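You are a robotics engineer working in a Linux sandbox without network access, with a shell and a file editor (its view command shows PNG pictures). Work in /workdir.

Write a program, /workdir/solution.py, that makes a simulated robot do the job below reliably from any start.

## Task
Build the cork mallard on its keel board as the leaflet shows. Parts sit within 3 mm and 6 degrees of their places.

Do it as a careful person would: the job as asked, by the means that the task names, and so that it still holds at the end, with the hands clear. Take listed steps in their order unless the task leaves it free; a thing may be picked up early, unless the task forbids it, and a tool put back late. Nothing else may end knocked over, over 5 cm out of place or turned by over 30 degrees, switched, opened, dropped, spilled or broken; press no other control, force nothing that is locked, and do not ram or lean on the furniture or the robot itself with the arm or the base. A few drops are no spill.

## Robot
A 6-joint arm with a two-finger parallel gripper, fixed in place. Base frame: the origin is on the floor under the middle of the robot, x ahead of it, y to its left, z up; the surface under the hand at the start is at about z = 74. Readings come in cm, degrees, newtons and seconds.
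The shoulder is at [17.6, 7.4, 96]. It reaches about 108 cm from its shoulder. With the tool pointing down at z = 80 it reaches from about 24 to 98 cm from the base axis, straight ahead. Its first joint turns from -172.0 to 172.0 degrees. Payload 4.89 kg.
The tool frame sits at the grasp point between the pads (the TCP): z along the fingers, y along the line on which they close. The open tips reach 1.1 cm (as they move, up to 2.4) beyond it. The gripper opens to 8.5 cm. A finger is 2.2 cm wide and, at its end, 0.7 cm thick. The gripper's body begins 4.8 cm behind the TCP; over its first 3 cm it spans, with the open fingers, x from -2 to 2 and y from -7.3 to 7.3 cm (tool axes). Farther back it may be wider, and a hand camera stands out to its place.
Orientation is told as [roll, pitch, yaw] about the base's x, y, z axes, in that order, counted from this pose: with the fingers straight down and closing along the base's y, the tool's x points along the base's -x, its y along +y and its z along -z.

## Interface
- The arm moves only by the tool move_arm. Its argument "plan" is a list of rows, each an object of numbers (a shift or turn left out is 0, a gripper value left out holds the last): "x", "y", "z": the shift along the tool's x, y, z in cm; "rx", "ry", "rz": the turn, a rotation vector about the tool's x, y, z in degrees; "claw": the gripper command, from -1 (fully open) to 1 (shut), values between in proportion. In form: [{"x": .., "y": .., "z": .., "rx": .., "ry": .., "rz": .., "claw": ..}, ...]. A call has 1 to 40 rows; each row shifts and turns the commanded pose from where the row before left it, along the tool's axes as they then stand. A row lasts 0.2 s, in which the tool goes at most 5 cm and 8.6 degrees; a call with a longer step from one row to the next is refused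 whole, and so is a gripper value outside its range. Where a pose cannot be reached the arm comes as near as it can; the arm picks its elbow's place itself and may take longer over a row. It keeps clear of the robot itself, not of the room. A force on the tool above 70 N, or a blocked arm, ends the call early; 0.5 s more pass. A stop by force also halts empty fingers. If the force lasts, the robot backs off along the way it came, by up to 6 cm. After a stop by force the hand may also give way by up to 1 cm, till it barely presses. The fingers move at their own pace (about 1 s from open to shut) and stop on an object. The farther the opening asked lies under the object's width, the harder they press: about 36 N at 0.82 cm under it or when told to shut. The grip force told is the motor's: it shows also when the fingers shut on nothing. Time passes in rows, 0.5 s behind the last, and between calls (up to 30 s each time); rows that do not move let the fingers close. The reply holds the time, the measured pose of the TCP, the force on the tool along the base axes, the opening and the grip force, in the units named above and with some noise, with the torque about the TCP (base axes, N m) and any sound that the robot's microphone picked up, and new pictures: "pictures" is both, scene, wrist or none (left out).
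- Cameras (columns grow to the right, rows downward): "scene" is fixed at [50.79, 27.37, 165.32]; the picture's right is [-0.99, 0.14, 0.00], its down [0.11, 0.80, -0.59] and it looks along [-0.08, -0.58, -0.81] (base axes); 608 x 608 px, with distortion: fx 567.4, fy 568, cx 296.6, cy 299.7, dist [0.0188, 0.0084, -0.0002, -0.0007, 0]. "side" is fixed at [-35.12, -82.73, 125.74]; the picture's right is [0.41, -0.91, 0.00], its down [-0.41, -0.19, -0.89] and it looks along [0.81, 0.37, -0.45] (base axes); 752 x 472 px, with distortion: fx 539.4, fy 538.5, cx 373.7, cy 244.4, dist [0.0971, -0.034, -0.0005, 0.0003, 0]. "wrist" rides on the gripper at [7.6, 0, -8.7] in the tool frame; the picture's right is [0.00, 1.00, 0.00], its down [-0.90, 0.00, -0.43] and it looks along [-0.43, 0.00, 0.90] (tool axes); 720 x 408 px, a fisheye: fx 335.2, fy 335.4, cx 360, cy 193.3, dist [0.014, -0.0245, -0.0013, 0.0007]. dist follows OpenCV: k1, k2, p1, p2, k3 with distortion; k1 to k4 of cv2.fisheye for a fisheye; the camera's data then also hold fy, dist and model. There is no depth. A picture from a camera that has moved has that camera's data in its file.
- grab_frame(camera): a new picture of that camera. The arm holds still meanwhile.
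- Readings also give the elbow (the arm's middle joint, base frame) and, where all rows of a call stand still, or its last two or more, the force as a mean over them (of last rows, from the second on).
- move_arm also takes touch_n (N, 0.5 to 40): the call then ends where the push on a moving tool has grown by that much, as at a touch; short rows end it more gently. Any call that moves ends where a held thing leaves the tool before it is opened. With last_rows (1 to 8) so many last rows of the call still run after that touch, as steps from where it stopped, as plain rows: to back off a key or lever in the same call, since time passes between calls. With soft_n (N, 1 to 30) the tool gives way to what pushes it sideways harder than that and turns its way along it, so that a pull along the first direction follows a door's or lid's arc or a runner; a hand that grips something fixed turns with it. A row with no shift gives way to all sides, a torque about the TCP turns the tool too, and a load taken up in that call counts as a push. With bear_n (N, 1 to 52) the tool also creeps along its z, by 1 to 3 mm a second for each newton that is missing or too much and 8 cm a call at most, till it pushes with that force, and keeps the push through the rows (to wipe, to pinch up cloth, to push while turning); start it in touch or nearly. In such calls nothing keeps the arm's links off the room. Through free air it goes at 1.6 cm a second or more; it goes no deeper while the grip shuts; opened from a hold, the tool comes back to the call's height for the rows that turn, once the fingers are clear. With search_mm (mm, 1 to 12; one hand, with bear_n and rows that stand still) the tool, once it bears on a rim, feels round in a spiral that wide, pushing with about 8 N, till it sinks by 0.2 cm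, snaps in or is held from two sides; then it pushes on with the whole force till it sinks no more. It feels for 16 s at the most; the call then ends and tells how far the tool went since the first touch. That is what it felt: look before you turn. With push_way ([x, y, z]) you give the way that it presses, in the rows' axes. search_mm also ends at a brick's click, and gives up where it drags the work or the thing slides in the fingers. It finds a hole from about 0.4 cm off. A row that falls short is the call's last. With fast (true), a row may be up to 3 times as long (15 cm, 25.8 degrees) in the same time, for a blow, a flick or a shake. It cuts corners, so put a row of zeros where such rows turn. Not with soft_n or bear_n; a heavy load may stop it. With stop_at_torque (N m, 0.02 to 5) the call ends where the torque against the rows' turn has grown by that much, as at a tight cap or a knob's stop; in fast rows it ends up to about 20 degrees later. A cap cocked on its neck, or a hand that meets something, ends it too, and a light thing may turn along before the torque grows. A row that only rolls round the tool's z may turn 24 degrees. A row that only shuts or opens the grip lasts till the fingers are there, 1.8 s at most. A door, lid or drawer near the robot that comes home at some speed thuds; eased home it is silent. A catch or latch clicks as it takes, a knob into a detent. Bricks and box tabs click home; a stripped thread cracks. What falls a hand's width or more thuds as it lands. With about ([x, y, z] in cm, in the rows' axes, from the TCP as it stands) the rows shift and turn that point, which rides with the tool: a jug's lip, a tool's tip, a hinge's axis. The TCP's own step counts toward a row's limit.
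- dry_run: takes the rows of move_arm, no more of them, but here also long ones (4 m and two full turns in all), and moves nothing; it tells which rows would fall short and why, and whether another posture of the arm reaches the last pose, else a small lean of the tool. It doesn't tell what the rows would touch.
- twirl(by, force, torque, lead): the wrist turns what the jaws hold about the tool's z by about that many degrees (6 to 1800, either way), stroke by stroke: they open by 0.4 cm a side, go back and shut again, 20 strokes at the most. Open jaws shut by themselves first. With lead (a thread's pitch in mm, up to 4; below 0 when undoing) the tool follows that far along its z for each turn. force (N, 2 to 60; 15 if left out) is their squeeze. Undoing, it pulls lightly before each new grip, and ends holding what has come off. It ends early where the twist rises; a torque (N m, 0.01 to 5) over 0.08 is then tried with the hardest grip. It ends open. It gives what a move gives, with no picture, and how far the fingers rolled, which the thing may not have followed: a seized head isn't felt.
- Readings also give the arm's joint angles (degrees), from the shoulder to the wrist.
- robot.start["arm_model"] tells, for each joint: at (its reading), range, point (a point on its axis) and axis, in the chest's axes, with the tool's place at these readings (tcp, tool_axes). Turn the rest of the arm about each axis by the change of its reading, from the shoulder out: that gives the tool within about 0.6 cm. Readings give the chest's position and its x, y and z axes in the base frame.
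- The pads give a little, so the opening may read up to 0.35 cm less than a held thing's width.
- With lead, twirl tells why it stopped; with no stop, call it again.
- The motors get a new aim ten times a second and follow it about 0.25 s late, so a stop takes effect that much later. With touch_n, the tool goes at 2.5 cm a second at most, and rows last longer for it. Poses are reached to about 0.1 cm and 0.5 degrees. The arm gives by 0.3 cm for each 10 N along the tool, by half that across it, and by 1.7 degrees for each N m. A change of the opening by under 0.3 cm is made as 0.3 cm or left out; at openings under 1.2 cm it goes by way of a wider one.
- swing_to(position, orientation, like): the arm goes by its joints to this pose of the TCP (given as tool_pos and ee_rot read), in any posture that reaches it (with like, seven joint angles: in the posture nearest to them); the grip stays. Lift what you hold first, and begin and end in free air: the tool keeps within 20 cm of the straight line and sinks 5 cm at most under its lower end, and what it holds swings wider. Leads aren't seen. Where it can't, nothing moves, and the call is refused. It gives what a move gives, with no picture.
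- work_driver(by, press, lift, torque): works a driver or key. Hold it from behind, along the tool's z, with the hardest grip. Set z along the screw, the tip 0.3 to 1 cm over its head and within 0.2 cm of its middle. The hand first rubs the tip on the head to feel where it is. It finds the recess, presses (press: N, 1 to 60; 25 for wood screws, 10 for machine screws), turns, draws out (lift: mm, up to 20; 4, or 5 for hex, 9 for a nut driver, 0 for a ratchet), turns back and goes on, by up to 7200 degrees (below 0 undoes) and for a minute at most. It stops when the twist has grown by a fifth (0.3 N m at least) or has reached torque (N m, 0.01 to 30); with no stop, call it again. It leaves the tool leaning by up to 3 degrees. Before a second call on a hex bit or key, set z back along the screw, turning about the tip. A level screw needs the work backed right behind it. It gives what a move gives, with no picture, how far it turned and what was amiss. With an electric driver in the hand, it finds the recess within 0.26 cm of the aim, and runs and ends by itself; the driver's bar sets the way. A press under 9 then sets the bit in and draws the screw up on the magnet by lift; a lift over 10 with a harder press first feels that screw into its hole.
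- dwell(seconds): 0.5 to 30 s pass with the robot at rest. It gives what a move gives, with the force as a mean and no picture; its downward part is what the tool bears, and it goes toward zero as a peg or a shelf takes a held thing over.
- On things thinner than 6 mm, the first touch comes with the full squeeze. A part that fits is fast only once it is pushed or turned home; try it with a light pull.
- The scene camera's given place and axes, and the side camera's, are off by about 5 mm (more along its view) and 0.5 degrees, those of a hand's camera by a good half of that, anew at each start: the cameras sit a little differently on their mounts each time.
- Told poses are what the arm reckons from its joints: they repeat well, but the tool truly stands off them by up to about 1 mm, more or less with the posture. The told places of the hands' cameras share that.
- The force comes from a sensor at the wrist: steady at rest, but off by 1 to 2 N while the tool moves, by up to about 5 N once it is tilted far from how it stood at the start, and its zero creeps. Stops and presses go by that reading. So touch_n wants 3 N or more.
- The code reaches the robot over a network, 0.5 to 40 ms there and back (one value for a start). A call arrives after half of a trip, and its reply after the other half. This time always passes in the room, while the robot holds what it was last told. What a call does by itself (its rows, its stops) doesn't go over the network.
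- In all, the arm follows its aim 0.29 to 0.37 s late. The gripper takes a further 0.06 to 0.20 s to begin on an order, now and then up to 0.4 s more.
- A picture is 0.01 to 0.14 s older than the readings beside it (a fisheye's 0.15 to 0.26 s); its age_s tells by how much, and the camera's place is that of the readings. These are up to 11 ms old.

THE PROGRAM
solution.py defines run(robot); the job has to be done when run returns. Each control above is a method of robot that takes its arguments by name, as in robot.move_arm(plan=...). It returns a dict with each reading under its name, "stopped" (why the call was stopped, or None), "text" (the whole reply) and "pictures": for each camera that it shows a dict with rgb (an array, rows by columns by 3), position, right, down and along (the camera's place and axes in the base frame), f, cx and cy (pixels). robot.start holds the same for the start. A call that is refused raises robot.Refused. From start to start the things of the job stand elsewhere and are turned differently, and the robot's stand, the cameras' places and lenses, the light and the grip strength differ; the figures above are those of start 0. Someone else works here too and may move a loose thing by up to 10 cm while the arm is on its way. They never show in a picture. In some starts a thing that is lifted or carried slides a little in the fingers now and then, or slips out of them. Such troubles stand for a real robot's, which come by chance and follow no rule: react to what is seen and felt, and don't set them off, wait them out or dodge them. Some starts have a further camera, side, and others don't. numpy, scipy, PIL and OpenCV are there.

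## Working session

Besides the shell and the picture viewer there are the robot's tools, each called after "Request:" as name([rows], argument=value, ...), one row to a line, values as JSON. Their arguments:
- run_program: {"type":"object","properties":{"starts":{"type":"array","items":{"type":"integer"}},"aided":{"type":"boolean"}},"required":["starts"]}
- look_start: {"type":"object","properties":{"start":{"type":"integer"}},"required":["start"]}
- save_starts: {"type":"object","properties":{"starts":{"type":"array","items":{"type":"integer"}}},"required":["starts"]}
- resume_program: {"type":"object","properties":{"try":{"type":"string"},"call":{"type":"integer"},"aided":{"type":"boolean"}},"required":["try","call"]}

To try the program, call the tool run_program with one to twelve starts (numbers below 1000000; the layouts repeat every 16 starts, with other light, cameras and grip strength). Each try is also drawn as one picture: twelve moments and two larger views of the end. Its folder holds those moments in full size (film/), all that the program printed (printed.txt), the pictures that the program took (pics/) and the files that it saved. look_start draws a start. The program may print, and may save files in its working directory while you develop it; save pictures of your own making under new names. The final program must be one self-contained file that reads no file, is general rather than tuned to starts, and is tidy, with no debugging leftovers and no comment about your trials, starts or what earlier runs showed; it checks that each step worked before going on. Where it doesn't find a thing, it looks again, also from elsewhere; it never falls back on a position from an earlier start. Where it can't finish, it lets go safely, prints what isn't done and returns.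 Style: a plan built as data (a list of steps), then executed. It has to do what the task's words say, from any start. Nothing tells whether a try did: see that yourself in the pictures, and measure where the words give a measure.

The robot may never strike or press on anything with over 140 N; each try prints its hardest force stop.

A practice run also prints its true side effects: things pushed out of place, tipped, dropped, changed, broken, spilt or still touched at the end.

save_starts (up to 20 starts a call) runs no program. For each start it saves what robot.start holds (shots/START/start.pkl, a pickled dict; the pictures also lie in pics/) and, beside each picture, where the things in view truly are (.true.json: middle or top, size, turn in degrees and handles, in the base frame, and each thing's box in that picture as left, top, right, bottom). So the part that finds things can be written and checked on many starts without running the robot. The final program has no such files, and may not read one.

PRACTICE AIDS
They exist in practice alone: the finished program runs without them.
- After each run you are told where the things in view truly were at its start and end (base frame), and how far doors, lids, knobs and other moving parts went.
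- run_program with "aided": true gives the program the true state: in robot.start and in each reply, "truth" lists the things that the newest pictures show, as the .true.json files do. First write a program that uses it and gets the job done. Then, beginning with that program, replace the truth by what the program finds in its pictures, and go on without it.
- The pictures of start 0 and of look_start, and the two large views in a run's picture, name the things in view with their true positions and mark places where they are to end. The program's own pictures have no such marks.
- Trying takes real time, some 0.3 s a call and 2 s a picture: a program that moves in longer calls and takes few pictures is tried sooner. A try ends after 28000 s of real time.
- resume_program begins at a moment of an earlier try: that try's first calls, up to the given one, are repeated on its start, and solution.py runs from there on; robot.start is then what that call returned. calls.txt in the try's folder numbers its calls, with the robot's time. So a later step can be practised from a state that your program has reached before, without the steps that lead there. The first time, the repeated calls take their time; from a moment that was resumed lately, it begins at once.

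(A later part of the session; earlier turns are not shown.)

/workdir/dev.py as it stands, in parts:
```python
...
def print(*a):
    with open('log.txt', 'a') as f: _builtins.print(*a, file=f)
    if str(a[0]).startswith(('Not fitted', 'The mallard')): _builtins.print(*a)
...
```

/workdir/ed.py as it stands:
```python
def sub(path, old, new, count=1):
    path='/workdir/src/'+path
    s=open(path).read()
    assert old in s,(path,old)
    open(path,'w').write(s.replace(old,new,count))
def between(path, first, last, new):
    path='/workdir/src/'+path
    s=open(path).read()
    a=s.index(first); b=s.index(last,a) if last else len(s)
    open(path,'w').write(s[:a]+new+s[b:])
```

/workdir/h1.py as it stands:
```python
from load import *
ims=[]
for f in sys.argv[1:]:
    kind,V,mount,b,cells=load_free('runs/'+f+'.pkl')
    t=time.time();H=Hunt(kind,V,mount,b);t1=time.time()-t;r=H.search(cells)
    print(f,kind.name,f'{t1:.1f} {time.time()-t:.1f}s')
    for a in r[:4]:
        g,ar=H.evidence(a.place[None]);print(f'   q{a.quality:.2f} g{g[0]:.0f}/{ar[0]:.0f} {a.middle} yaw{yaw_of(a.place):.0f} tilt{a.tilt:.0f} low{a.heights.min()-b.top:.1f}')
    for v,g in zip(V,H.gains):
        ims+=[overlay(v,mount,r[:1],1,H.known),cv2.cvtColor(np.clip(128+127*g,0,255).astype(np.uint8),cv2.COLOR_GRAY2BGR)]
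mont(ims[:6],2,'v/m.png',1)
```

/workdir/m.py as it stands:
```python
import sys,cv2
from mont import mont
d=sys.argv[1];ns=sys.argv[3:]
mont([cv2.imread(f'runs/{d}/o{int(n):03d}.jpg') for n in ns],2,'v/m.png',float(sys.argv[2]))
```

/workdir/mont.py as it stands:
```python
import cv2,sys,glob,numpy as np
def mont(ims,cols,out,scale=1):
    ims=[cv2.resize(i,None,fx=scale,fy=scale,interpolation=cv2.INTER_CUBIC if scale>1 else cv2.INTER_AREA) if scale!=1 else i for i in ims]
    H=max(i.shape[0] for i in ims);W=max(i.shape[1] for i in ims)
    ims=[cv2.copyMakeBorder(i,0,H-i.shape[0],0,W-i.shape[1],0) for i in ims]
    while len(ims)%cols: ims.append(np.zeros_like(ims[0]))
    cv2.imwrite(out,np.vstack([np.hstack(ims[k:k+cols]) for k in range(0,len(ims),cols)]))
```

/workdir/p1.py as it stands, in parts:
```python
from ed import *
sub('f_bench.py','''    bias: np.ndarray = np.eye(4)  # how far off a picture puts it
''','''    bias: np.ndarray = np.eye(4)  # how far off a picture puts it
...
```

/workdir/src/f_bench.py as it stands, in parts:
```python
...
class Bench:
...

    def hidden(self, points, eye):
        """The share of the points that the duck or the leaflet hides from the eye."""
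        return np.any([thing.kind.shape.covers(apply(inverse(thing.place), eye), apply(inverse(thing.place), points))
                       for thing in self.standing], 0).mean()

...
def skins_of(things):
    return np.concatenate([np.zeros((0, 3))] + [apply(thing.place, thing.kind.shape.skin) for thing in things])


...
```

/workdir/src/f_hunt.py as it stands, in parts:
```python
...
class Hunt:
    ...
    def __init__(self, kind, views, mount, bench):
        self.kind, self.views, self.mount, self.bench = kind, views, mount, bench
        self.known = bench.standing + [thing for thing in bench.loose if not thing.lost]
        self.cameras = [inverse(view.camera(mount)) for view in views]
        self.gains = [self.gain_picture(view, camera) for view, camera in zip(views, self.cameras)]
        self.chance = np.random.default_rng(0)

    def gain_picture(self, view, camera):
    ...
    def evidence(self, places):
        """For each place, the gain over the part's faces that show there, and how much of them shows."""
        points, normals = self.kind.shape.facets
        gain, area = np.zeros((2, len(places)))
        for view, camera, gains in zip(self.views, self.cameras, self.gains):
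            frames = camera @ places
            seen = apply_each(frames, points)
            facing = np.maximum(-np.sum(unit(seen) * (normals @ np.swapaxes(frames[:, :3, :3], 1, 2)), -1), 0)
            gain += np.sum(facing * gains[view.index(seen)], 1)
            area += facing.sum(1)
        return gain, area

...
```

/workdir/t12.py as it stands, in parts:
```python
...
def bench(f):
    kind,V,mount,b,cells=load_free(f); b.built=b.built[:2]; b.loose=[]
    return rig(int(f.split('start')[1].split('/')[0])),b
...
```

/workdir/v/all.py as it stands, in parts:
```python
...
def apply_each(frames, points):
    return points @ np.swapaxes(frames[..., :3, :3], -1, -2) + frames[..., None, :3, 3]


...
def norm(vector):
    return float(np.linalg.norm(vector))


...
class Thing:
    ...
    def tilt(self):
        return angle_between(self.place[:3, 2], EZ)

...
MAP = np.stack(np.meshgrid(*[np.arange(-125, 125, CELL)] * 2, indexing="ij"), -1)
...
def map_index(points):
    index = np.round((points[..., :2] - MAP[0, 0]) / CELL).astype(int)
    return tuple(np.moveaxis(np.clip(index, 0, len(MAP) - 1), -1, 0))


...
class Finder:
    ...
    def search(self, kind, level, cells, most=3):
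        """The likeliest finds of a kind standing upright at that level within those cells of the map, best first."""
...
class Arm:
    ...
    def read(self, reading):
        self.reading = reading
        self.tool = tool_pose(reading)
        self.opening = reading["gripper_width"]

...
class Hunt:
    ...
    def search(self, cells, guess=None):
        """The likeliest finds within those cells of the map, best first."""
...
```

```bash
cd /workdir; grep -v "^      m" runs/027_start93/log.txt | grep -v "stock" | sed -n '/DROP tail/,/cork back: in its/p' | cut -c1-175 | head -40; echo ======; grep -v "^      m" runs/027_start66/log.txt | grep -v "stock" | sed -n '/DROP dark/,+44p' | cut -c1-175
```

```text
DROP tail board row 12/18 at [ 56.68 -39.97  88.96] keel-frame [-5.66 -5.62 10.8 ]
tail board: it slipped from the fingers
== tail board cpu 147
    refine tail board q0.00 colour0.00 mid[-0.16 -0.09  0.  ] [-0.17 -0.22  0.  ] [ 0.   0.  -2.3] o126
    refine tail board q0.00 colour0.00 mid[-0.02 -0.05 -0.41] [-0.03 -0.14 -0.43] [-0.   0.3 -1.7] o127
    HUNT17 tail board 3.6s low-0.3 ['q0.79 [ 47.15 -32.69  75.31] yaw125 tilt2', 'q0.60 [ 47.36 -32.61  73.8 ] yaw126 tilt165'] o128
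    fitting_grasp 0.0s cost1.71 lean2 [ 48.23 -34.15  76.49] grip [-4.9   0.    2.71] [  0.  -0. 180.]
    search tail board views=1 0.2s ['q0.82 [ 47.26 -32.59  75.46] yaw125 tilt0', 'q0.40 [ 46.43 -31.42  75.46] yaw-55 tilt0'] [131]
    refine tail board q0.82 colour0.83 mid[  6.79 -17.5   -8.38] [  3.16 -20.55  -8.38] [  -0.    -0.  -100.1] o132
    fitting_grasp 0.0s cost0.00 lean0 [ 48.31 -34.07  76.46] grip [-4.9  0.   2.5] [  0.  -0. 180.]
    gauge s0.95/0.95 change [ 0.   -0.05  0.  ] [0.  0.  0.2] bias [0.   0.   0.01] [ 0.  -0.2  0. ] o133
    measu s0.95/0.95 change [ 0.02 -0.01 -0.01] [-0.  -0.1  0. ] seat [0.05 0.04 3.3 ] [ 0.2 -0.1 -0.1] o134
    measu s0.95/0.95 change [ 0.02 -0.02  0.01] [ 0.   0.1 -0. ] seat [-0.    0.01  1.34] [-0.2  0.1 -0. ] o135
    measu s0.92/0.92 change [ 0.    0.   -0.02] [ 0.1 -0.1 -0.1] seat [ 0.   -0.01  0.47] [-0.1  0.2 -0. ] o136
    measu s0.78/0.78 change [-0.02  0.01  0.01] [ 0.1  0.1 -0. ] seat [-0.    0.02 -0.  ] [-0.   0.2  0. ] o137
    refine tail board q0.52 colour0.38 mid[0.02 0.03 0.  ] [0.02 0.03 0.  ] [ 0.  0. -0.] o138
    refine tail board q0.52 colour0.38 mid[ 0.02  0.03 -0.03] [ 0.02  0.03 -0.04] [-0.1  0.2 -0. ] o139
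tail board: in its place
== cork back cpu 155
    fitting_grasp 0.0s cost0.00 lean0 [ 72.2  -18.58  78.66] grip [ 0.3  -0.    4.69] [  0.  -0. 180.]
    search cork back views=1 0.2s ['q0.82 [ 72.31 -18.69  75.71] yaw40 tilt0', 'q0.10 [ 68.89 -22.47  75.71] yaw-123 tilt0'] [140]
    refine cork back q0.82 colour0.77 mid[-31.98  -9.41  -9.37] [-31.59  -9.43  -9.37] [  0.    0.  174.8] o141
    fitting_grasp 0.0s cost0.00 lean0 [ 72.39 -18.63  78.66] grip [ 0.3  -0.    4.69] [  0.  -0. 180.]
    gauge s0.91/0.97 change [-0.03  0.08  0.  ] [-0.   0.  -0.2] bias [0.01 0.   0.01] [-0.   0.7 -0. ] o142
DROP cork back row 18/33 at [ 64.85 -32.8   91.24] keel-frame [-16.5   -4.83  13.08]
cork back: it slipped from the fingers
== cork back cpu 156
    refine cork back q0.36 colour0.32 mid[-0.04  0.1   0.  ] [-0.04  0.1   0.  ] [0.  0.  0.1] o143
    refine cork back q0.36 colour0.31 mid[-0.07  0.1   0.03] [-0.06  0.1   0.03] [-0.2 -0.2  0.2] o144
    HUNT18 cork back 4.0s low-0.2 ['q0.91 [ 68.94 -25.4   75.61] yaw150 tilt178', 'q0.74 [ 68.81 -25.37  79.11] yaw150 tilt2'] o145
    HUNT19 cork back 2.7s low-0.1 ['q0.89 [ 69.05 -25.46  75.66] yaw150 tilt178', 'q0.73 [ 68.95 -25.41  79.16] yaw150 tilt2'] o148
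    fitting_grasp 0.0s None 
    fetching_grasp 0.2s None 
    fetching_grasp 1.0s cost14.05 lean52 [ 62.3  -20.71  78.92] grip [8.3  3.63 0.47] [  0.  127.3 127.3]
    fetching_grasp 1.0s cost14.06 lean52 [ 61.54 -22.03  78.92] grip [ 8.3  -3.63  0.47] [  -0.   127.3 -127.3]
cork back: it had to be laid ready first
== cork back cpu 170
    refine cork back q0.31 colour0.20 mid[-0.08  0.17  0.  ] [-0.08  0.17  0.  ] [0.  0.  0.1] o151
    refine cork back q0.37 colour0.25 mid[-0.08  0.25 -0.18] [-0.11  0.23 -0.17] [-0.6  1.   0.7] o152
    HUNT20 cork back 2.1s low-0.1 ['q0.90 [ 69.57 -24.52  75.65] yaw150 tilt178', 'q0.73 [ 69.48 -24.47  79.14] yaw150 tilt2'] o153
======
DROP dark cork ring row 22/23 at [ 56.6  -48.05  88.92] keel-frame [ 0.2  -0.   10.73]
dark cork ring: it slipped from the fingers
== dark cork ring cpu 70
    refine dark cork ring q0.60 colour0.80 mid[0.04 0.   0.  ] [0.04 0.   0.  ] [0. 0. 0.] o66
    refine dark cork ring q0.66 colour0.80 mid[ 0.03  0.01 -0.15] [ 0.02  0.01 -0.15] [ 0.2  0.1 -0.1] o67
    HUNT7 dark cork ring 5.2s low5.5 ['q0.81 [ 56.61 -48.1   80.43] yaw-135 tilt179', 'q0.76 [ 56.59 -48.08  80.66] yaw-135 tilt0'] o68
    HUNT8 dark cork ring 5.6s low5.5 ['q0.75 [ 56.6  -48.11  80.51] yaw-135 tilt179', 'q0.73 [ 56.61 -48.07  80.69] yaw-135 tilt0'] o71
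    fitting_grasp 0.0s None 
    fetching_grasp 2.9s cost17.16 lean45 [ 54.12 -44.36  81.64] grip [-0.67  4.43 -0.17] [-159.4    4.6   66. ]
    measu s0.35/0.41 change [ 0. -0.  0.] [-0. -0.  0.] seat [0.05 0.05 1.45] [179.   -0.2  -0.5] o74
    gauge s0.35/0.41 change [ 0. -0.  0.] [-0. -0.  0.] bias [0. 0. 0.] [0. 0. 0.] o75
dark cork ring: it can't be made out in the fingers
    landing 0.3s cost12.09 lean60 [ 87.28 -19.46  87.95] 
== dark cork ring cpu 94
    refine dark cork ring q0.02 colour0.02 mid[-0.   -0.01  0.  ] [-0.   -0.01  0.  ] [ 0.   0.  -0.2] o76
    refine dark cork ring q0.00 colour0.00 mid[0.01 0.34 0.15] [0.01 0.33 0.15] [0.1 0.2 4.1] o77
    HUNT9 dark cork ring 3.2s low2.1 ['q0.47 [ 96.62 -16.36  78.98] yaw-146 tilt160', 'q0.39 [ 96.53 -16.51  79.08] yaw-146 tilt18'] o78
    HUNT10 dark cork ring 4.2s low2.2 ['q0.42 [ 96.68 -16.28  78.7 ] yaw-146 tilt18', 'q0.39 [ 96.7  -16.26  78.7 ] yaw-147 tilt161'] o81
    refine dark cork ring q0.00 colour0.00 mid[0. 0. 0.] [-0. -0.  0.] [ 0.  0. -0.] o84
    refine dark cork ring q0.00 colour0.00 mid[0. 0. 0.] [-0. -0.  0.] [ 0.  0. -0.] o85
    HUNT11 dark cork ring 3.4s low0.2 ['q0.27 [ 96.59 -17.34  77.29] yaw32 tilt17', 'q0.26 [ 95.1  -17.97  76.03] yaw33 tilt5'] o86
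    refine dark cork ring q0.05 colour0.06 mid[-0.05  0.08  0.  ] [-0.05  0.08  0.  ] [0.  0.  0.2] o89
    refine dark cork ring q0.05 colour0.05 mid[-0.01  0.11 -0.08] [ 0.04  0.11 -0.09] [ 0.2 -3.2 -0.4] o90
    HUNT12 dark cork ring 5.0s low-0.3 ['q0.30 [101.78 -14.16  76.09] yaw-151 tilt170', 'q0.29 [100.81 -14.87  77.57] yaw-152 tilt165'] o91
    HUNT13 dark cork ring 7.1s low1.4 ['q0.37 [ 96.92 -16.34  78.18] yaw-146 tilt18', 'q0.31 [ 96.58 -16.54  77.89] yaw-146 tilt162'] o94
    refine dark cork ring q0.00 colour0.00 mid[0. 0. 0.] [-0. -0.  0.] [ 0.  0. -0.] o97
    refine dark cork ring q0.00 colour0.00 mid[0. 0. 0.] [-0. -0.  0.] [ 0.  0. -0.] o98
    HUNT14 dark cork ring 3.3s low0.8 ['q0.29 [ 96.59 -16.36  77.2 ] yaw-148 tilt170', 'q0.26 [ 96.07 -16.81  77.21] yaw33 tilt171'] o99
    refine dark cork ring q0.05 colour0.06 mid[-0.03  0.11  0.  ] [-0.03  0.11  0.  ] [0.  0.  0.7] o102
    refine dark cork ring q0.05 colour0.06 mid[ 0.05  0.21 -0.14] [ 0.09  0.23 -0.15] [ 1.3 -2.7  0.3] o103
    HUNT15 dark cork ring 4.8s low-0.7 ['q0.36 [102.41 -13.67  74.75] yaw-144 tilt176', 'q0.35 [100.81 -13.8   76.88] yaw-141 tilt171'] o104
    HUNT16 dark cork ring 5.5s low1.8 ['q0.28 [ 94.48 -17.73  77.67] yaw35 tilt170', 'q0.25 [ 94.43 -17.84  77.51] yaw36 tilt169'] o107
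dark cork ring: it wasn't found where it seemed to be
== dark cork ring cpu 151
    refine dark cork ring q0.00 colour0.00 mid[0. 0. 0.] [-0. -0.  0.] [ 0.  0. -0.] o110
    refine dark cork ring q0.00 colour0.00 mid[0. 0. 0.] [-0. -0.  0.] [ 0.  0. -0.] o111
    HUNT17 dark cork ring 3.4s low0.3 ['q0.31 [ 95.23 -16.91  77.52] yaw-144 tilt154', 'q0.25 [ 94.61 -17.92  77.69] yaw34 tilt18'] o112
    HUNT18 dark cork ring 3.5s low-0.0 ['q0.30 [ 96.5  -16.59  76.66] yaw-148 tilt169', 'q0.28 [ 95.3  -16.9   77.57] yaw32 tilt154'] o115
    refine dark cork ring q0.00 colour0.00 mid[0.02 0.01 0.  ] [0.02 0.01 0.  ] [ 0.   0.  -0.2] o118
    refine dark cork ring q0.05 colour0.02 mid[-0.05  0.1  -0.13] [-0.03  0.1  -0.14] [-0.3 -1.2 -1.3] o119
    HUNT19 dark cork ring 4.4s low0.0 ['q0.29 [ 96.5  -16.59  76.75] yaw-148 tilt169', 'q0.28 [ 96.42 -16.45  77.42] yaw-145 tilt5'] o120
    refine dark cork ring q0.05 colour0.06 mid[-0.04  0.11  0.  ] [-0.04  0.11  0.  ] [0.  0.  0.3] o123
    refine dark cork ring q0.05 colour0.06 mid[-0.02  0.15 -0.07] [ 0.03  0.16 -0.08] [ 0.6 -3.2 -0.5] o124
    HUNT20 dark cork ring 4.7s low1.0 ['q0.41 [ 98.38 -15.82  76.41] yaw-148 tilt175', 'q0.37 [ 98.49 -15.75  76.44] yaw-148 tilt4'] o125
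    HUNT21 dark cork ring 3.9s low1.3 ['q0.25 [ 98.26 -15.6   77.16] yaw-147 tilt171', 'q0.22 [ 96.1  -17.    76.51] yaw-149 tilt10'] o128
```

```bash
cd /workdir && f(){ grep -v "^      m" runs/$1/log.txt | grep -v "stock\|refine\|measu\|fitting_grasp 0.0s None\|^==" | sed -n "/DROP $2/,+$3p" | sed "s/', 'q/ | q/; s/ grip .*//; s/ bias.*//" | cut -c1-135; }; f 027_start73 notched 42; echo =====; f 027_start90 "cork back" 40
```

```text
DROP notched cork ring row 20/25 at [ 48.15 -60.65  90.25] keel-frame [ 5.15  2.88 12.09]
notched cork ring: it slipped from the fingers
    HUNT8 notched cork ring 4.0s low-0.3 ['q0.79 [ 56.97 -68.9   75.68] yaw-153 tilt174 | q0.55 [ 57.07 -68.96  76.25] yaw-153 tilt166'
    HUNT9 notched cork ring 2.4s low-0.2 ['q0.82 [ 56.9  -68.87  75.79] yaw-153 tilt174 | q0.47 [ 57.06 -68.81  75.71] yaw26 tilt176'] 
    fetching_grasp 2.9s cost17.24 lean40 [ 56.75 -64.64  76.87]
    gauge s0.89/0.89 change [ 0.1  -0.17 -0.22] [-2.6  0.1 -0.4]
    landing 0.5s cost12.08 lean60 [ 39.76 -84.79  87.62] 
notched cork ring: it had to be laid ready first
    HUNT10 notched cork ring 2.3s low-0.3 ['q0.88 [ 33.89 -96.54  74.7 ] yaw109 tilt179 | q0.38 [ 33.96 -96.52  74.83] yaw-77 tilt178']
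    HUNT11 notched cork ring 2.5s low-0.2 ['q0.84 [ 33.85 -96.55  74.75] yaw108 tilt179 | q0.45 [ 33.89 -96.66  74.73] yaw-72 tilt178']
    fetching_grasp 0.7s cost18.70 lean45 [ 29.54 -96.39  76.58]
    gauge s0.88/0.88 change [-0.07  0.07 -0.01] [ 1.3 -0.1  0.6]
    landing 0.5s cost11.56 lean60 [ 33.21 -84.68  87.57] 
notched cork ring: it had to be laid ready first
    HUNT12 notched cork ring 4.2s low1.5 ['q0.03 [  2.29 -93.99  81.87] yaw140 tilt107 | q0.03 [  2.18 -94.25  81.86] yaw-43 tilt107'] 
    HUNT13 notched cork ring 4.1s low-0.4 ['q0.05 [  4.43 -96.35  79.08] yaw-44 tilt92 | q0.05 [ -1.9  -93.81  82.38] yaw150 tilt103'] 
    HUNT14 notched cork ring 6.5s low-1.9 ['q0.03 [ 30.72 -34.38  76.68] yaw44 tilt47 | q0.03 [ 21.48 -40.72  74.22] yaw-146 tilt167'] 
notched cork ring: it wasn't found
    HUNT15 notched cork ring 3.9s low-0.2 ['q0.03 [  9.06 -96.85  82.2 ] yaw-61 tilt81 | q0.02 [  9.54 -96.17  82.33] yaw120 tilt83'] o
    HUNT16 notched cork ring 3.2s low0.6 ['q0.05 [56.68 -6.21 80.68] yaw-125 tilt143 | q0.04 [56.29 -6.91 79.89] yaw-122 tilt39'] o128
    HUNT17 notched cork ring 5.7s low-2.3 ['q0.03 [ 21.79 -41.1   75.19] yaw-141 tilt155 | q0.02 [ 26.15 -35.03  74.76] yaw-155 tilt167
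notched cork ring: it wasn't found
    HUNT18 notched cork ring 4.3s low0.1 ['q0.03 [  9.92 -97.94  83.64] yaw-61 tilt85 | q0.03 [   9.23 -107.     85.08] yaw-100 tilt111
    HUNT19 notched cork ring 3.8s low-0.9 ['q0.04 [   3.57 -103.63   77.19] yaw-22 tilt149 | q0.04 [   3.53 -104.22   76.38] yaw163 til
    HUNT20 notched cork ring 5.3s low-0.9 ['q0.03 [ 36.92 -26.1   74.74] yaw51 tilt7 | q0.02 [ 37.3  -25.68  74.15] yaw50 tilt169'] o14
notched cork ring: it wasn't found
    HUNT21 notched cork ring 3.6s low0.1 ['q0.03 [   3.55 -100.76   78.88] yaw-21 tilt119 | q0.03 [  16.12 -101.54   85.82] yaw30 tilt6
    HUNT22 notched cork ring 3.5s low-0.5 ['q0.06 [  10.02 -106.99   74.87] yaw-49 tilt177 | q0.06 [   9.86 -106.8    75.01] yaw135 til
    HUNT23 notched cork ring 5.1s low-0.9 ['q0.07 [ 29.   -38.48  80.42] yaw-139 tilt100 | q0.04 [ 29.51 -38.01  81.34] yaw38 tilt78'] 
notched cork ring: it wasn't found
    HUNT24 notched cork ring 4.1s low-0.1 ['q0.03 [   5.4  -100.42   79.16] yaw157 tilt100 | q0.03 [  10.19 -100.55   79.97] yaw-45 til
    HUNT25 notched cork ring 3.8s low-1.1 ['q0.06 [  10.49 -107.19   74.66] yaw138 tilt175 | q0.05 [   6.87 -103.63   75.63] yaw137 til
    HUNT26 notched cork ring 6.0s low-0.9 ['q0.02 [ 40.36 -24.72  81.34] yaw57 tilt112 | q0.02 [ 21.18 -40.43  74.33] yaw-150 tilt168']
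notched cork ring: it wasn't found
    HUNT27 notched cork ring 3.8s low-1.3 ['q0.03 [  14.72 -112.78   74.77] yaw-53 tilt7 | q0.03 [   7.23 -112.94   76.8 ] yaw-118 tilt
    HUNT28 notched cork ring 3.7s low-1.3 ['q0.05 [  11.36 -108.41   74.38] yaw140 tilt175 | q0.05 [  11.78 -108.51   74.77] yaw-45 til
    HUNT29 notched cork ring 5.6s low-1.6 ['q0.03 [ 29.3  -33.72  74.08] yaw-140 tilt170 | q0.02 [  7.44 -72.14  90.44] yaw138 tilt2'] 
notched cork ring: it wasn't found
    HUNT30 notched cork ring 4.0s low-0.2 ['q0.03 [  15.76 -108.67   79.26] yaw-53 tilt94 | q0.03 [   7.75 -110.12   80.75] yaw70 tilt1
    HUNT31 notched cork ring 3.9s low-1.6 ['q0.05 [58.32 -3.09 77.04] yaw-122 tilt154 | q0.05 [58.89 -3.37 77.28] yaw-120 tilt32'] o208
    HUNT32 notched cork ring 6.3s low14.7 ['q0.04 [  6.18 -70.08  90.14] yaw141 tilt6 | q0.03 [  6.39 -70.13  90.1 ] yaw135 tilt176'] o
notched cork ring: it wasn't found
    HUNT33 notched cork ring 4.1s low0.5 ['q0.04 [  15.9  -102.91   82.37] yaw-32 tilt79 | q0.02 [   8.39 -102.97   80.19] yaw-48 tilt1
=====
DROP cork back row 15/21 at [ 64.04 -37.25  91.27] keel-frame [-7.75 -2.36 13.06]
cork back: it slipped from the fingers
    HUNT17 cork back 3.4s low-1.6 ['q0.27 [ 57.58 -37.61  77.21] yaw-134 tilt38 | q0.24 [ 59.1  -36.41  74.63] yaw-126 tilt142'] o151
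    HUNT18 cork back 3.2s low0.1 ['q0.50 [ 60.25 -37.04  76.09] yaw-135 tilt168 | q0.46 [ 59.76 -36.79  75.69] yaw39 tilt158'] o156
    HUNT19 cork back 4.1s low0.6 ['q0.39 [ 60.3  -38.02  78.45] yaw-131 tilt13 | q0.34 [ 60.5  -37.8   77.81] yaw-136 tilt129'] o159
    HUNT20 cork back 3.9s low-0.9 ['q0.39 [ 60.75 -37.44  77.07] yaw-136 tilt131 | q0.38 [ 60.48 -37.34  77.18] yaw41 tilt124'] o164
    HUNT21 cork back 4.6s low-0.3 ['q0.30 [ 60.62 -37.52  77.34] yaw-136 tilt131 | q0.29 [ 60.34 -37.62  78.43] yaw-134 tilt131'] o167
    HUNT22 cork back 3.7s low-0.7 ['q0.40 [ 59.29 -35.82  77.04] yaw-141 tilt126 | q0.37 [ 60.04 -38.04  77.79] yaw-134 tilt133'] o172
    HUNT23 cork back 4.4s low-0.3 ['q0.34 [ 59.59 -36.44  76.72] yaw-141 tilt137 | q0.25 [ 59.37 -36.49  79.04] yaw-136 tilt39'] o175
cork back: it wasn't found where it seemed to be
    HUNT24 cork back 4.2s low-1.0 ['q0.40 [ 59.66 -35.96  76.19] yaw-140 tilt136 | q0.33 [ 59.46 -38.14  75.61] yaw-131 tilt167'] o180
    HUNT25 cork back 4.5s low-0.5 ['q0.34 [ 59.88 -36.26  76.35] yaw-141 tilt139 | q0.30 [ 60.68 -37.83  77.36] yaw-137 tilt134'] o183
    HUNT26 cork back 3.9s low-0.8 ['q0.35 [ 59.37 -35.68  77.35] yaw-138 tilt132 | q0.34 [ 58.8  -36.49  78.63] yaw-138 tilt48'] o188
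    HUNT27 cork back 4.1s low0.0 ['q0.32 [ 60.13 -37.27  76.03] yaw-135 tilt167 | q0.29 [ 59.4  -36.25  77.36] yaw-136 tilt142'] o191
    HUNT28 cork back 4.0s low-1.0 ['q0.39 [ 60.21 -38.32  76.85] yaw-132 tilt134 | q0.34 [ 58.15 -38.15  75.87] yaw-129 tilt153'] o196
    HUNT29 cork back 4.0s low0.5 ['q0.43 [ 60.16 -37.16  76.59] yaw-133 tilt166 | q0.40 [ 60.88 -38.22  77.22] yaw-137 tilt134'] o199
cork back: it wasn't found where it seemed to be
    HUNT30 cork back 3.8s low1.2 ['q0.33 [ 60.4  -37.5   77.68] yaw-135 tilt134 | q0.33 [ 57.87 -36.84  79.02] yaw-134 tilt46'] o204
    HUNT31 cork back 5.0s low0.7 ['q0.32 [ 60.84 -38.05  76.8 ] yaw-131 tilt167 | q0.31 [ 59.41 -37.14  75.96] yaw40 tilt154'] o207
    HUNT32 cork back 4.1s low1.0 ['q0.38 [ 60.06 -37.93  78.05] yaw-135 tilt133 | q0.33 [ 59.02 -37.45  76.04] yaw-132 tilt154'] o212
    HUNT33 cork back 4.7s low-0.5 ['q0.31 [ 58.92 -37.14  75.79] yaw-133 tilt150 | q0.27 [ 59.84 -38.21  77.98] yaw-134 tilt132'] o215
    HUNT34 cork back 3.9s low-1.1 ['q0.42 [ 59.35 -35.7   76.84] yaw-141 tilt126 | q0.37 [ 60.28 -37.87  77.65] yaw-135 tilt133'] o220
    HUNT35 cork back 4.0s low-0.5 ['q0.34 [ 59.63 -36.3   76.64] yaw-141 tilt136 | q0.30 [ 60.1  -37.44  76.1 ] yaw-134 tilt169'] o223
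cork back: it wasn't found where it seemed to be
    HUNT36 cork back 4.0s low1.9 ['q0.44 [ 59.91 -38.06  78.85] yaw-134 tilt130 | q0.34 [ 58.42 -37.42  75.32] yaw-133 tilt146'] o228
    HUNT37 cork back 4.5s low2.1 ['q0.33 [ 59.83 -38.06  78.96] yaw-134 tilt130 | q0.28 [ 60.16 -37.28  76.08] yaw-135 tilt167'] o231
    HUNT38 cork back 4.3s low-0.7 ['q0.38 [ 60.31 -37.91  76.07] yaw-135 tilt136 | q0.34 [ 58.86 -36.84  75.9 ] yaw-137 tilt141'] o236
    HUNT39 cork back 4.8s low1.1 ['q0.36 [ 60.91 -36.28  79.47] yaw-144 tilt36 | q0.32 [ 59.71 -37.72  78.19] yaw-134 tilt46'] o239
    HUNT40 cork back 3.9s low0.1 ['q0.35 [ 59.96 -38.13  77.47] yaw-134 tilt134 | q0.34 [ 58.98 -37.21  75.76] yaw-133 tilt151'] o244
    HUNT41 cork back 4.3s low-1.4 ['q0.40 [ 59.03 -37.13  78.32] yaw-133 tilt59 | q0.35 [ 61.01 -37.74  77.78] yaw-141 tilt114'] o247
cork back: it wasn't found where it seemed to be
    HUNT42 cork back 4.5s low-0.2 ['q0.35 [ 58.75 -38.09  75.92] yaw-131 tilt160 | q0.28 [ 59.62 -35.96  76.17] yaw-137 tilt144'] o252
    HUNT43 cork back 3.1s low0.4 ['q0.33 [ 61.52 -37.11  77.  ] yaw-137 tilt132 | q0.30 [ 59.13 -38.    75.52] yaw-133 tilt163'] o255
    HUNT44 cork back 4.4s low-0.3 ['q0.33 [ 59.22 -35.84  76.87] yaw-139 tilt128 | q0.29 [ 59.23 -37.46  76.1 ] yaw-132 tilt157'] o260
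    HUNT45 cork back 4.8s low-0.3 ['q0.32 [ 59.34 -36.27  77.18] yaw-140 tilt129 | q0.27 [ 59.45 -35.95  76.88] yaw37 tilt127'] o263
    HUNT46 cork back 4.1s low-2.8 ['q0.34 [ 60.27 -37.25  75.5 ] yaw-131 tilt33 | q0.33 [ 60.03 -38.19  77.34] yaw-134 tilt137'] o268
    HUNT47 cork back 4.3s low-1.2 ['q0.32 [ 60.79 -36.61  77.92] yaw-140 tilt53 | q0.28 [ 59.44 -36.99  78.54] yaw41 tilt54'] o271
cork back: it wasn't found where it seemed to be
    HUNT48 cork back 4.2s low-0.9 ['q0.31 [ 58.03 -37.2   77.63] yaw-133 tilt40 | q0.30 [ 59.2  -37.47  76.15] yaw-133 tilt157'] o276
    HUNT49 cork back 4.6s low0.7 ['q0.30 [ 60.84 -37.72  77.24] yaw-137 tilt135 | q0.30 [ 60.44 -37.03  76.08] yaw-136 tilt168'] o279
    HUNT50 cork back 4.4s low0.7 ['q0.39 [ 60.02 -38.14  77.9 ] yaw-134 tilt133 | q0.33 [ 59.91 -38.74  78.65] yaw-129 tilt8'] o284
```

```bash
cd /workdir && python m.py 027_start73 0.4 104 110 111 112 116 117 118 119 120 && cp v/m.png v/m1.png && python m.py 027_start90 0.4 151 152 153 156 157 158 159 160 161
```

```text
(no output)
```

View /workdir/v/m1.png

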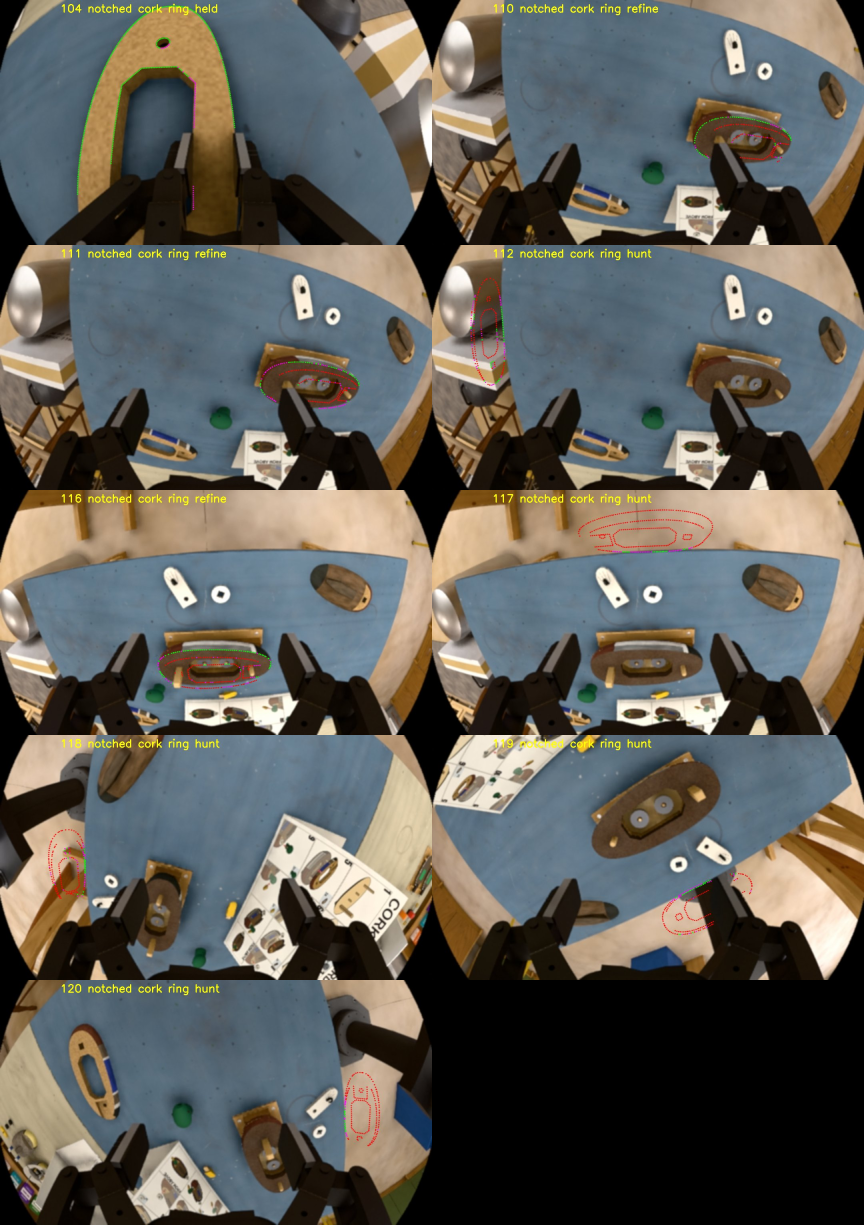

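View /workdir/v/m.png

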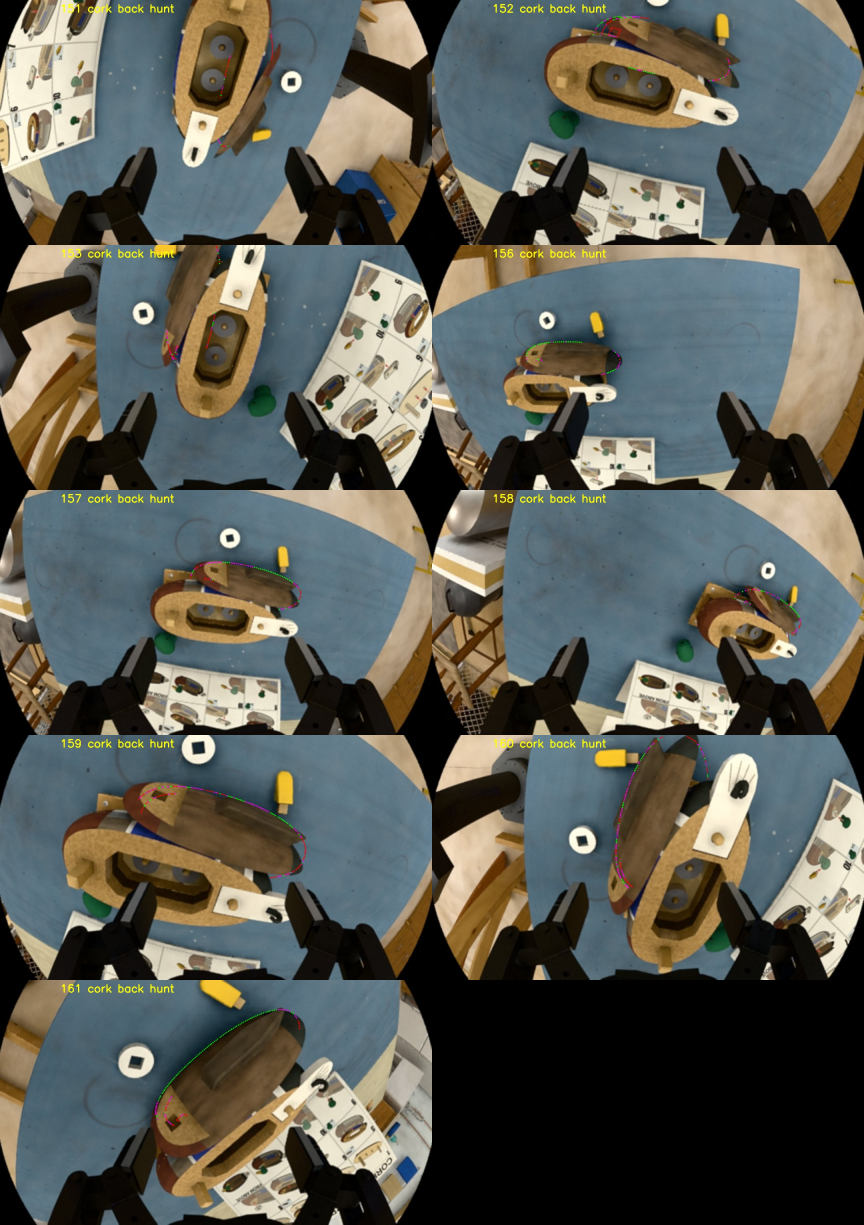

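```bash
cd /workdir && cat > sl.py <<'E'
import glob,re,numpy as np
n=0
for f in sorted(glob.glob('runs/0*_start*/log.txt')):
    L=open(f).read().split('\n')
    if any(l.startswith('DROP') for l in L) or not any(l.startswith('    keel [') for l in L): continue
    n+=1
    keel=[np.array(re.search(r'\[(.*?)\]',l)[1].split(),float) for l in L if l.startswith('    keel [')][-1]
    for i,l in enumerate(L):
        if 'slipped from' in l:
            M=[(j,re.match(r' +m *(\d+) t(\d+) \[(.*?)\]',L[j])) for j in range(i)]
            M=[(j,m) for j,m in M if m]
            g=max([j for j in range(i) if L[j].startswith('    gauge')] or [0])
            j0,m0=[x for x in M if x[0]<g][-1]; m=M[-1][1]
            p0,p=(np.array(eval('['+x[3]+']')) for x in (m0,m))
            nxt=next((x for x in L[i+1:] if 'HUNT' in x or 'in its place' in x),'')
            r=re.search(r'tilt(\d+)',nxt)
            print(f"{f[5:16]} {l.split(':')[0][:12]:12s} dt{int(m[2])-int(m0[2]):3d} moved{np.linalg.norm(p-p0):5.1f} up{p[2]-p0[2]:5.1f} to keel{np.linalg.norm(p[:2]-keel[:2]):5.1f} tilt{r and r[1]}")
print(n,'runs')
E
python sl.py
```

```text
Traceback (most recent call last):
  File "/workdir/sl.py", line 13, in <module>
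    j0,m0=[x for x in M if x[0]<g][-1]; m=M[-1][1]
          ~~~~~~~~~~~~~~~~~~~~~~~~^^^^
IndexError: list index out of range
```

```bash
cd /workdir && sed -i "s/            j0,m0=/            if not g: continue\n            j0,m0=/" sl.py && python sl.py
```

```text
011_start1/ mallard head dt  5 moved 16.2 up 15.4 to keel 11.7 tiltNone
011_start1/ mallard head dt  2 moved 13.3 up 13.3 to keel 22.8 tiltNone
011_start6/ notched cork dt  7 moved 28.4 up 15.5 to keel 13.0 tiltNone
017_start14 notched cork dt  3 moved 16.2 up 15.4 to keel 33.6 tilt1
017_start14 notched cork dt  3 moved 15.5 up 15.5 to keel 38.3 tilt0
017_start14 notched cork dt  3 moved 14.6 up 14.5 to keel 37.7 tilt0
017_start32 dark cork ri dt  3 moved  9.3 up  9.3 to keel 33.1 tilt0
017_start33 notched cork dt  3 moved 10.1 up 10.1 to keel 37.5 tilt1
018_start39 cork back    dt  3 moved 11.4 up 11.4 to keel 24.7 tilt0
018_start39 bill         dt  6 moved 21.3 up 19.4 to keel 14.0 tilt5
018_start44 notched cork dt 22 moved  4.1 up  4.1 to keel 31.0 tilt0
018_start47 dark cork ri dt  5 moved 18.4 up 15.4 to keel 21.0 tilt0
018_start54 ballast weig dt  4 moved 23.3 up  9.5 to keel  7.4 tilt2
018_start54 tan cork rin dt  4 moved 16.3 up 15.5 to keel 29.2 tilt0
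018_start54 tail board   dt  5 moved 20.9 up 13.5 to keel 11.1 tilt3
018_start54 mallard head dt  3 moved 15.6 up 15.5 to keel 19.7 tilt90
018_start54 mallard head dt  5 moved  7.9 up  7.9 to keel 23.8 tilt91
019_start44 cork back    dt  2 moved 11.3 up 11.3 to keel 31.6 tilt1
019_start44 cork back    dt  2 moved 10.1 up 10.1 to keel 31.2 tilt0
019_start44 bill         dt  7 moved 29.2 up 19.6 to keel 16.4 tilt4
019_start47 ballast weig dt  4 moved  7.6 up  7.5 to keel  8.6 tilt2
019_start55 notched cork dt  3 moved 13.3 up 13.3 to keel 31.5 tilt0
019_start56 cork back    dt  3 moved 13.9 up 13.9 to keel 29.3 tilt0
019_start59 notched cork dt  3 moved 15.5 up 15.5 to keel 42.1 tilt0
019_start60 mallard head dt  5 moved 16.0 up 15.5 to keel 17.2 tilt89
019_start61 ballast weig dt  4 moved 17.8 up  7.6 to keel  4.3 tilt6
019_start63 bill         dt  4 moved 19.7 up 19.5 to keel 16.3 tilt2
023_start78 cork back    dt  3 moved 14.7 up 14.7 to keel 27.4 tilt0
023_start79 ballast weig dt  3 moved  7.5 up  7.5 to keel  9.4 tilt1
023_start79 bill         dt  4 moved 19.6 up 19.6 to keel 20.5 tilt1
023_start87 cork back    dt  3 moved 15.9 up 15.6 to keel 21.7 tilt1
023_start87 mallard head dt  3 moved 15.4 up 15.4 to keel 20.0 tilt87
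023_start87 mallard head dt  3 moved  4.2 up  4.2 to keel 22.2 tilt87
56 runs
```

```bash
cd /workdir && sed -n '/^class Solid/,/^class Rim/p;/^class Shape/,/def edges/p' src/a_vision.py | head -130; grep -n "def load_free" -A16 load.py; sed -n 60,140p dev.py | grep -n "Builder\|Worker\|Chooser" 
```

```text
class Solid:
    """A convex body; its outline, and its sharp upper edges if 'crease' is set, show in pictures."""

    def __init__(self, points, outline=None, crease=None, keep=None):
        self.points = np.asarray(points, float)
        hull = ConvexHull(self.points)
        self.triangles = self.points[hull.simplices]
        self.planes = np.unique(hull.equations.round(5), axis=0)
        face, corner = np.nonzero(hull.neighbors > np.arange(len(hull.neighbors))[:, None])
        ends = np.stack([hull.simplices[face, (corner + k) % 3] for k in (1, 2)], 1)
        normals = np.stack([hull.equations[face, :3], hull.equations[hull.neighbors[face, corner], :3]], 1)
        normals = np.where(normals[:, :1, 2:] >= normals[:, 1:, 2:], normals, normals[:, ::-1])
        used = np.sum(normals[:, 0] * normals[:, 1], 1) < 0.99999
        if keep:
            used &= keep(self.points[ends].mean(1))
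        self.ends, self.normals = ends[used], normals[used]
        self.outline, self.crease = outline, crease

    @cached_property
    def skin(self):
        """Points spread over the surface."""
        first, second, third = np.swapaxes(self.triangles, 0, 1)
        areas = np.linalg.norm(np.cross(second - first, third - first), axis=1) / 2
        chance = np.random.default_rng(0)
        count = int(min(6 * areas.sum(), 3000))
        chosen = self.triangles[chance.choice(len(areas), count, p=areas / areas.sum())]
        return np.concatenate([self.points, np.sum(chosen * chance.dirichlet((1, 1, 1), count)[..., None], 1)])

    def heights(self, points):
        """How far each point is above each face."""
        return points @ self.planes[:, :3].T + self.planes[:, 3]

    def holds(self, points, margin=0.0):
        return self.heights(points).max(1) < margin

    def crossing(self, eye, points):
        """At what shares of the way from the eye to each point the line of sight enters and leaves this body."""
        height = self.heights(eye) + 0.01
        rate = (points - eye) @ self.planes[:, :3].T
        share = -height / np.where(np.abs(rate) < 1e-9, 1e-9, rate)
        return np.where(rate < 0, share, 0).max(1), np.minimum(np.where(rate >= 0, share, 1).min(1), 1)

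    def covers(self, eye, points):
        """Which of the points lie behind this body, seen from the eye."""
        return np.less(*self.crossing(eye, points))


class Rim:
class Shape:
    """Solids and rims; 'hollow' is a solid that is cut out of the others."""

    def __init__(self, *pieces, hollow=None):
        self.pieces, self.hollow = pieces, hollow
        self.solids = [piece for piece in pieces if isinstance(piece, Solid)]
        points = np.concatenate([solid.points for solid in self.solids])
        self.low, self.high = points.min(0), points.max(0)
        self.middle = (self.low + self.high) / 2
        self.radius = norm(self.high - self.middle)
        ways = np.random.default_rng(0).normal(size=(3, 150)) / (self.high - self.low)[:, None]
        self.corners = points[np.unique((points @ ways).argmax(0))]

    @cached_property
    def skin(self):
        points = np.concatenate([solid.skin for solid in self.solids])
        return points[~self.hollow.holds(points)] if self.hollow else points

    @cached_property
    def centroid(self):
        return self.skin.mean(0)

    @cached_property
    def facets(self):
        """A hundred or so points spread evenly over the surface, and the normals there."""
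        found = []
        for solid in self.solids:
            points = solid.skin[len(solid.points):]
            for other in {*self.solids, self.hollow} - {solid, None}:
                points = points[~other.holds(points, 0.02)]
            found.append(np.hstack([points, solid.planes[solid.heights(points).argmax(1), :3]]))
        left, chosen = np.concatenate(found), [0]
        gaps, scale = np.full(len(left), np.inf), np.repeat((1, self.radius / 20), 3)
        while len(chosen) < 120:
            gaps = np.minimum(gaps, np.linalg.norm((left - left[chosen[-1]]) * scale, axis=1))
            chosen.append(gaps.argmax())
        return left[chosen, :3], left[chosen, 3:]

    def covers(self, eye, points):
        """Which of the points lie behind this shape, seen from the eye."""
        enter, leave = np.moveaxis([solid.crossing(eye, points) for solid in self.solids], 1, 0)
        if self.hollow:
            first, last = self.hollow.crossing(eye, points)
            return ((enter < leave) & ((enter < first) | (leave > last))).any(0)
        return (enter < leave).any(0)

    def edges(self, eye, spacing):
42:def load_free(path):
43-    d=pickle.load(open(path,'rb'))
44-    V=[wview(r) for r in d['views']]
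45-    b=Bench(PLAN); b.top=d['top']
46-    un=lambda a:np.unpackbits(a)[:MAP.shape[0]*MAP.shape[1]].reshape(MAP.shape[:2])>0
47-    st=[Thing(ALLK[n],p) for n,p in d['standing']]
48-    b.leaflet=[t for t in st if t.kind is STAND]; b.built=[t for t in st if t.kind is not STAND]
49-    b.loose=[Thing(ALLK[n],p,q) for n,p,q in d['loose']]
50-    b.cells=un(d['table']) if 'table' in d else Finder(V,d['mount']).table_cells(b.top)
51-    return KINDS[d['kind']],V,d['mount'],b,un(d['cells'])
30:    inner = getattr(Builder, name)
42:    setattr(Builder, name, outer)
44:_fit = Builder.fit
48:_plan_ahead = Builder.plan_ahead; Builder.plan_ahead = _ahead
53:Builder.fit = fit
63:for _n in ('fitting_grasp', 'fetching_grasp'): _traced(Chooser, _n)
64:_landing = Chooser.landing
69:Chooser.landing = landing; _traced(Chooser, 'landing')
70:_init = Builder.__init__
73:Builder.__init__ = init
```

```bash
cd /workdir && python - <<'E'
from ed import *
sub('f_bench.py','''    def hidden(self, points, eye):''','''    def relief(self):
        """For each cell of the map, the height of the table or, well within its outline, of the duck."""
        points, heights = skins_of(self.built), np.full(MAP.shape[:2], self.top)
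        np.maximum.at(heights, map_index(points), points[:, 2])
        return cv2.erode(cv2.dilate(heights, np.ones((3, 3))), np.ones((5, 5)))

    def hidden(self, points, eye):''')
sub('f_hunt.py','''        self.chance = np.random.default_rng(0)
''','''        self.relief = bench.relief()
        self.chance = np.random.default_rng(0)
''')
sub('f_hunt.py','''        """For each place, the gain over the part's faces that show there, and how much of them shows."""
        points, normals = self.kind.shape.facets
        gain, area = np.zeros((2, len(places)))
''','''        """For each place, the gain over the part's faces that show there, less those that would be sunk in the duck,
        and how much of them shows."""
        points, normals = self.kind.shape.facets
        placed = apply_each(places, points)
        gain = -0.3 * len(self.views) * np.sum(placed[..., 2] < self.relief[map_index(placed)] - 0.7, 1)
        area = np.zeros(len(places))
''')
E
python h1.py 027_start90/free17 027_start90/free18 027_start90/free19 027_start90/free21 027_start90/free23 027_start90/free25
```

```text
027_start90/free17 cork back 0.4 4.8s
   q0.36 g29/50 [ 60.14 -35.95  80.65] yaw-136 tilt108 low2.0
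   q0.32 g24/60 [ 59.83 -35.87  78.38] yaw47 tilt113 low0.0
   q0.31 g30/68 [ 59.44 -35.77  79.88] yaw-147 tilt64 low0.7
   q0.31 g37/93 [ 58.85 -35.03  77.14] yaw-141 tilt117 low-0.5
027_start90/free18 cork back 0.3 4.2s
   q0.46 g31/85 [ 60.31 -36.3   80.59] yaw-137 tilt106 low1.7
   q0.38 g36/84 [ 57.98 -35.79  79.03] yaw39 tilt72 low-0.3
   q0.37 g40/96 [ 59.28 -35.35  80.56] yaw-143 tilt57 low0.8
   q0.36 g35/87 [ 57.72 -35.78  80.11] yaw-139 tilt71 low0.5
027_start90/free19 cork back 0.3 5.7s
   q0.86 g51/95 [ 59.14 -34.91  79.08] yaw-144 tilt73 low-0.2
   q0.31 g36/117 [ 57.53 -36.92  80.64] yaw-135 tilt52 low1.7
   q0.27 g38/106 [ 60.28 -36.71  77.92] yaw-139 tilt112 low-0.5
   q0.25 g25/111 [ 61.45 -36.03  77.91] yaw39 tilt115 low-0.1
027_start90/free21 cork back 0.3 4.9s
   q0.38 g45/105 [ 58.32 -35.57  80.2 ] yaw-139 tilt63 low1.0
   q0.36 g32/78 [ 60.05 -36.36  79.62] yaw-137 tilt96 low0.4
   q0.33 g39/104 [ 60.27 -36.72  78.63] yaw-137 tilt111 low0.6
   q0.22 g32/102 [ 57.96 -36.01  79.97] yaw38 tilt64 low0.7
027_start90/free23 cork back 0.3 5.0s
   q0.31 g36/76 [ 58.61 -35.11  81.39] yaw43 tilt64 low-0.2
   q0.30 g40/83 [ 58.49 -35.59  79.87] yaw-140 tilt63 low0.6
   q0.27 g30/61 [ 60.88 -35.43  78.38] yaw-137 tilt102 low-0.1
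   q0.24 g32/115 [ 58.04 -37.4   79.41] yaw-134 tilt42 low0.7
027_start90/free25 cork back 0.3 5.6s
   q0.28 g31/75 [ 60.58 -36.48  79.46] yaw-137 tilt113 low1.2
   q0.27 g34/81 [ 58.37 -35.58  79.95] yaw-139 tilt63 low0.8
   q0.25 g22/85 [ 60.57 -36.69  78.88] yaw41 tilt116 low0.6
   q0.24 g31/93 [ 59.13 -35.84  80.02] yaw45 tilt56 low-0.1
```

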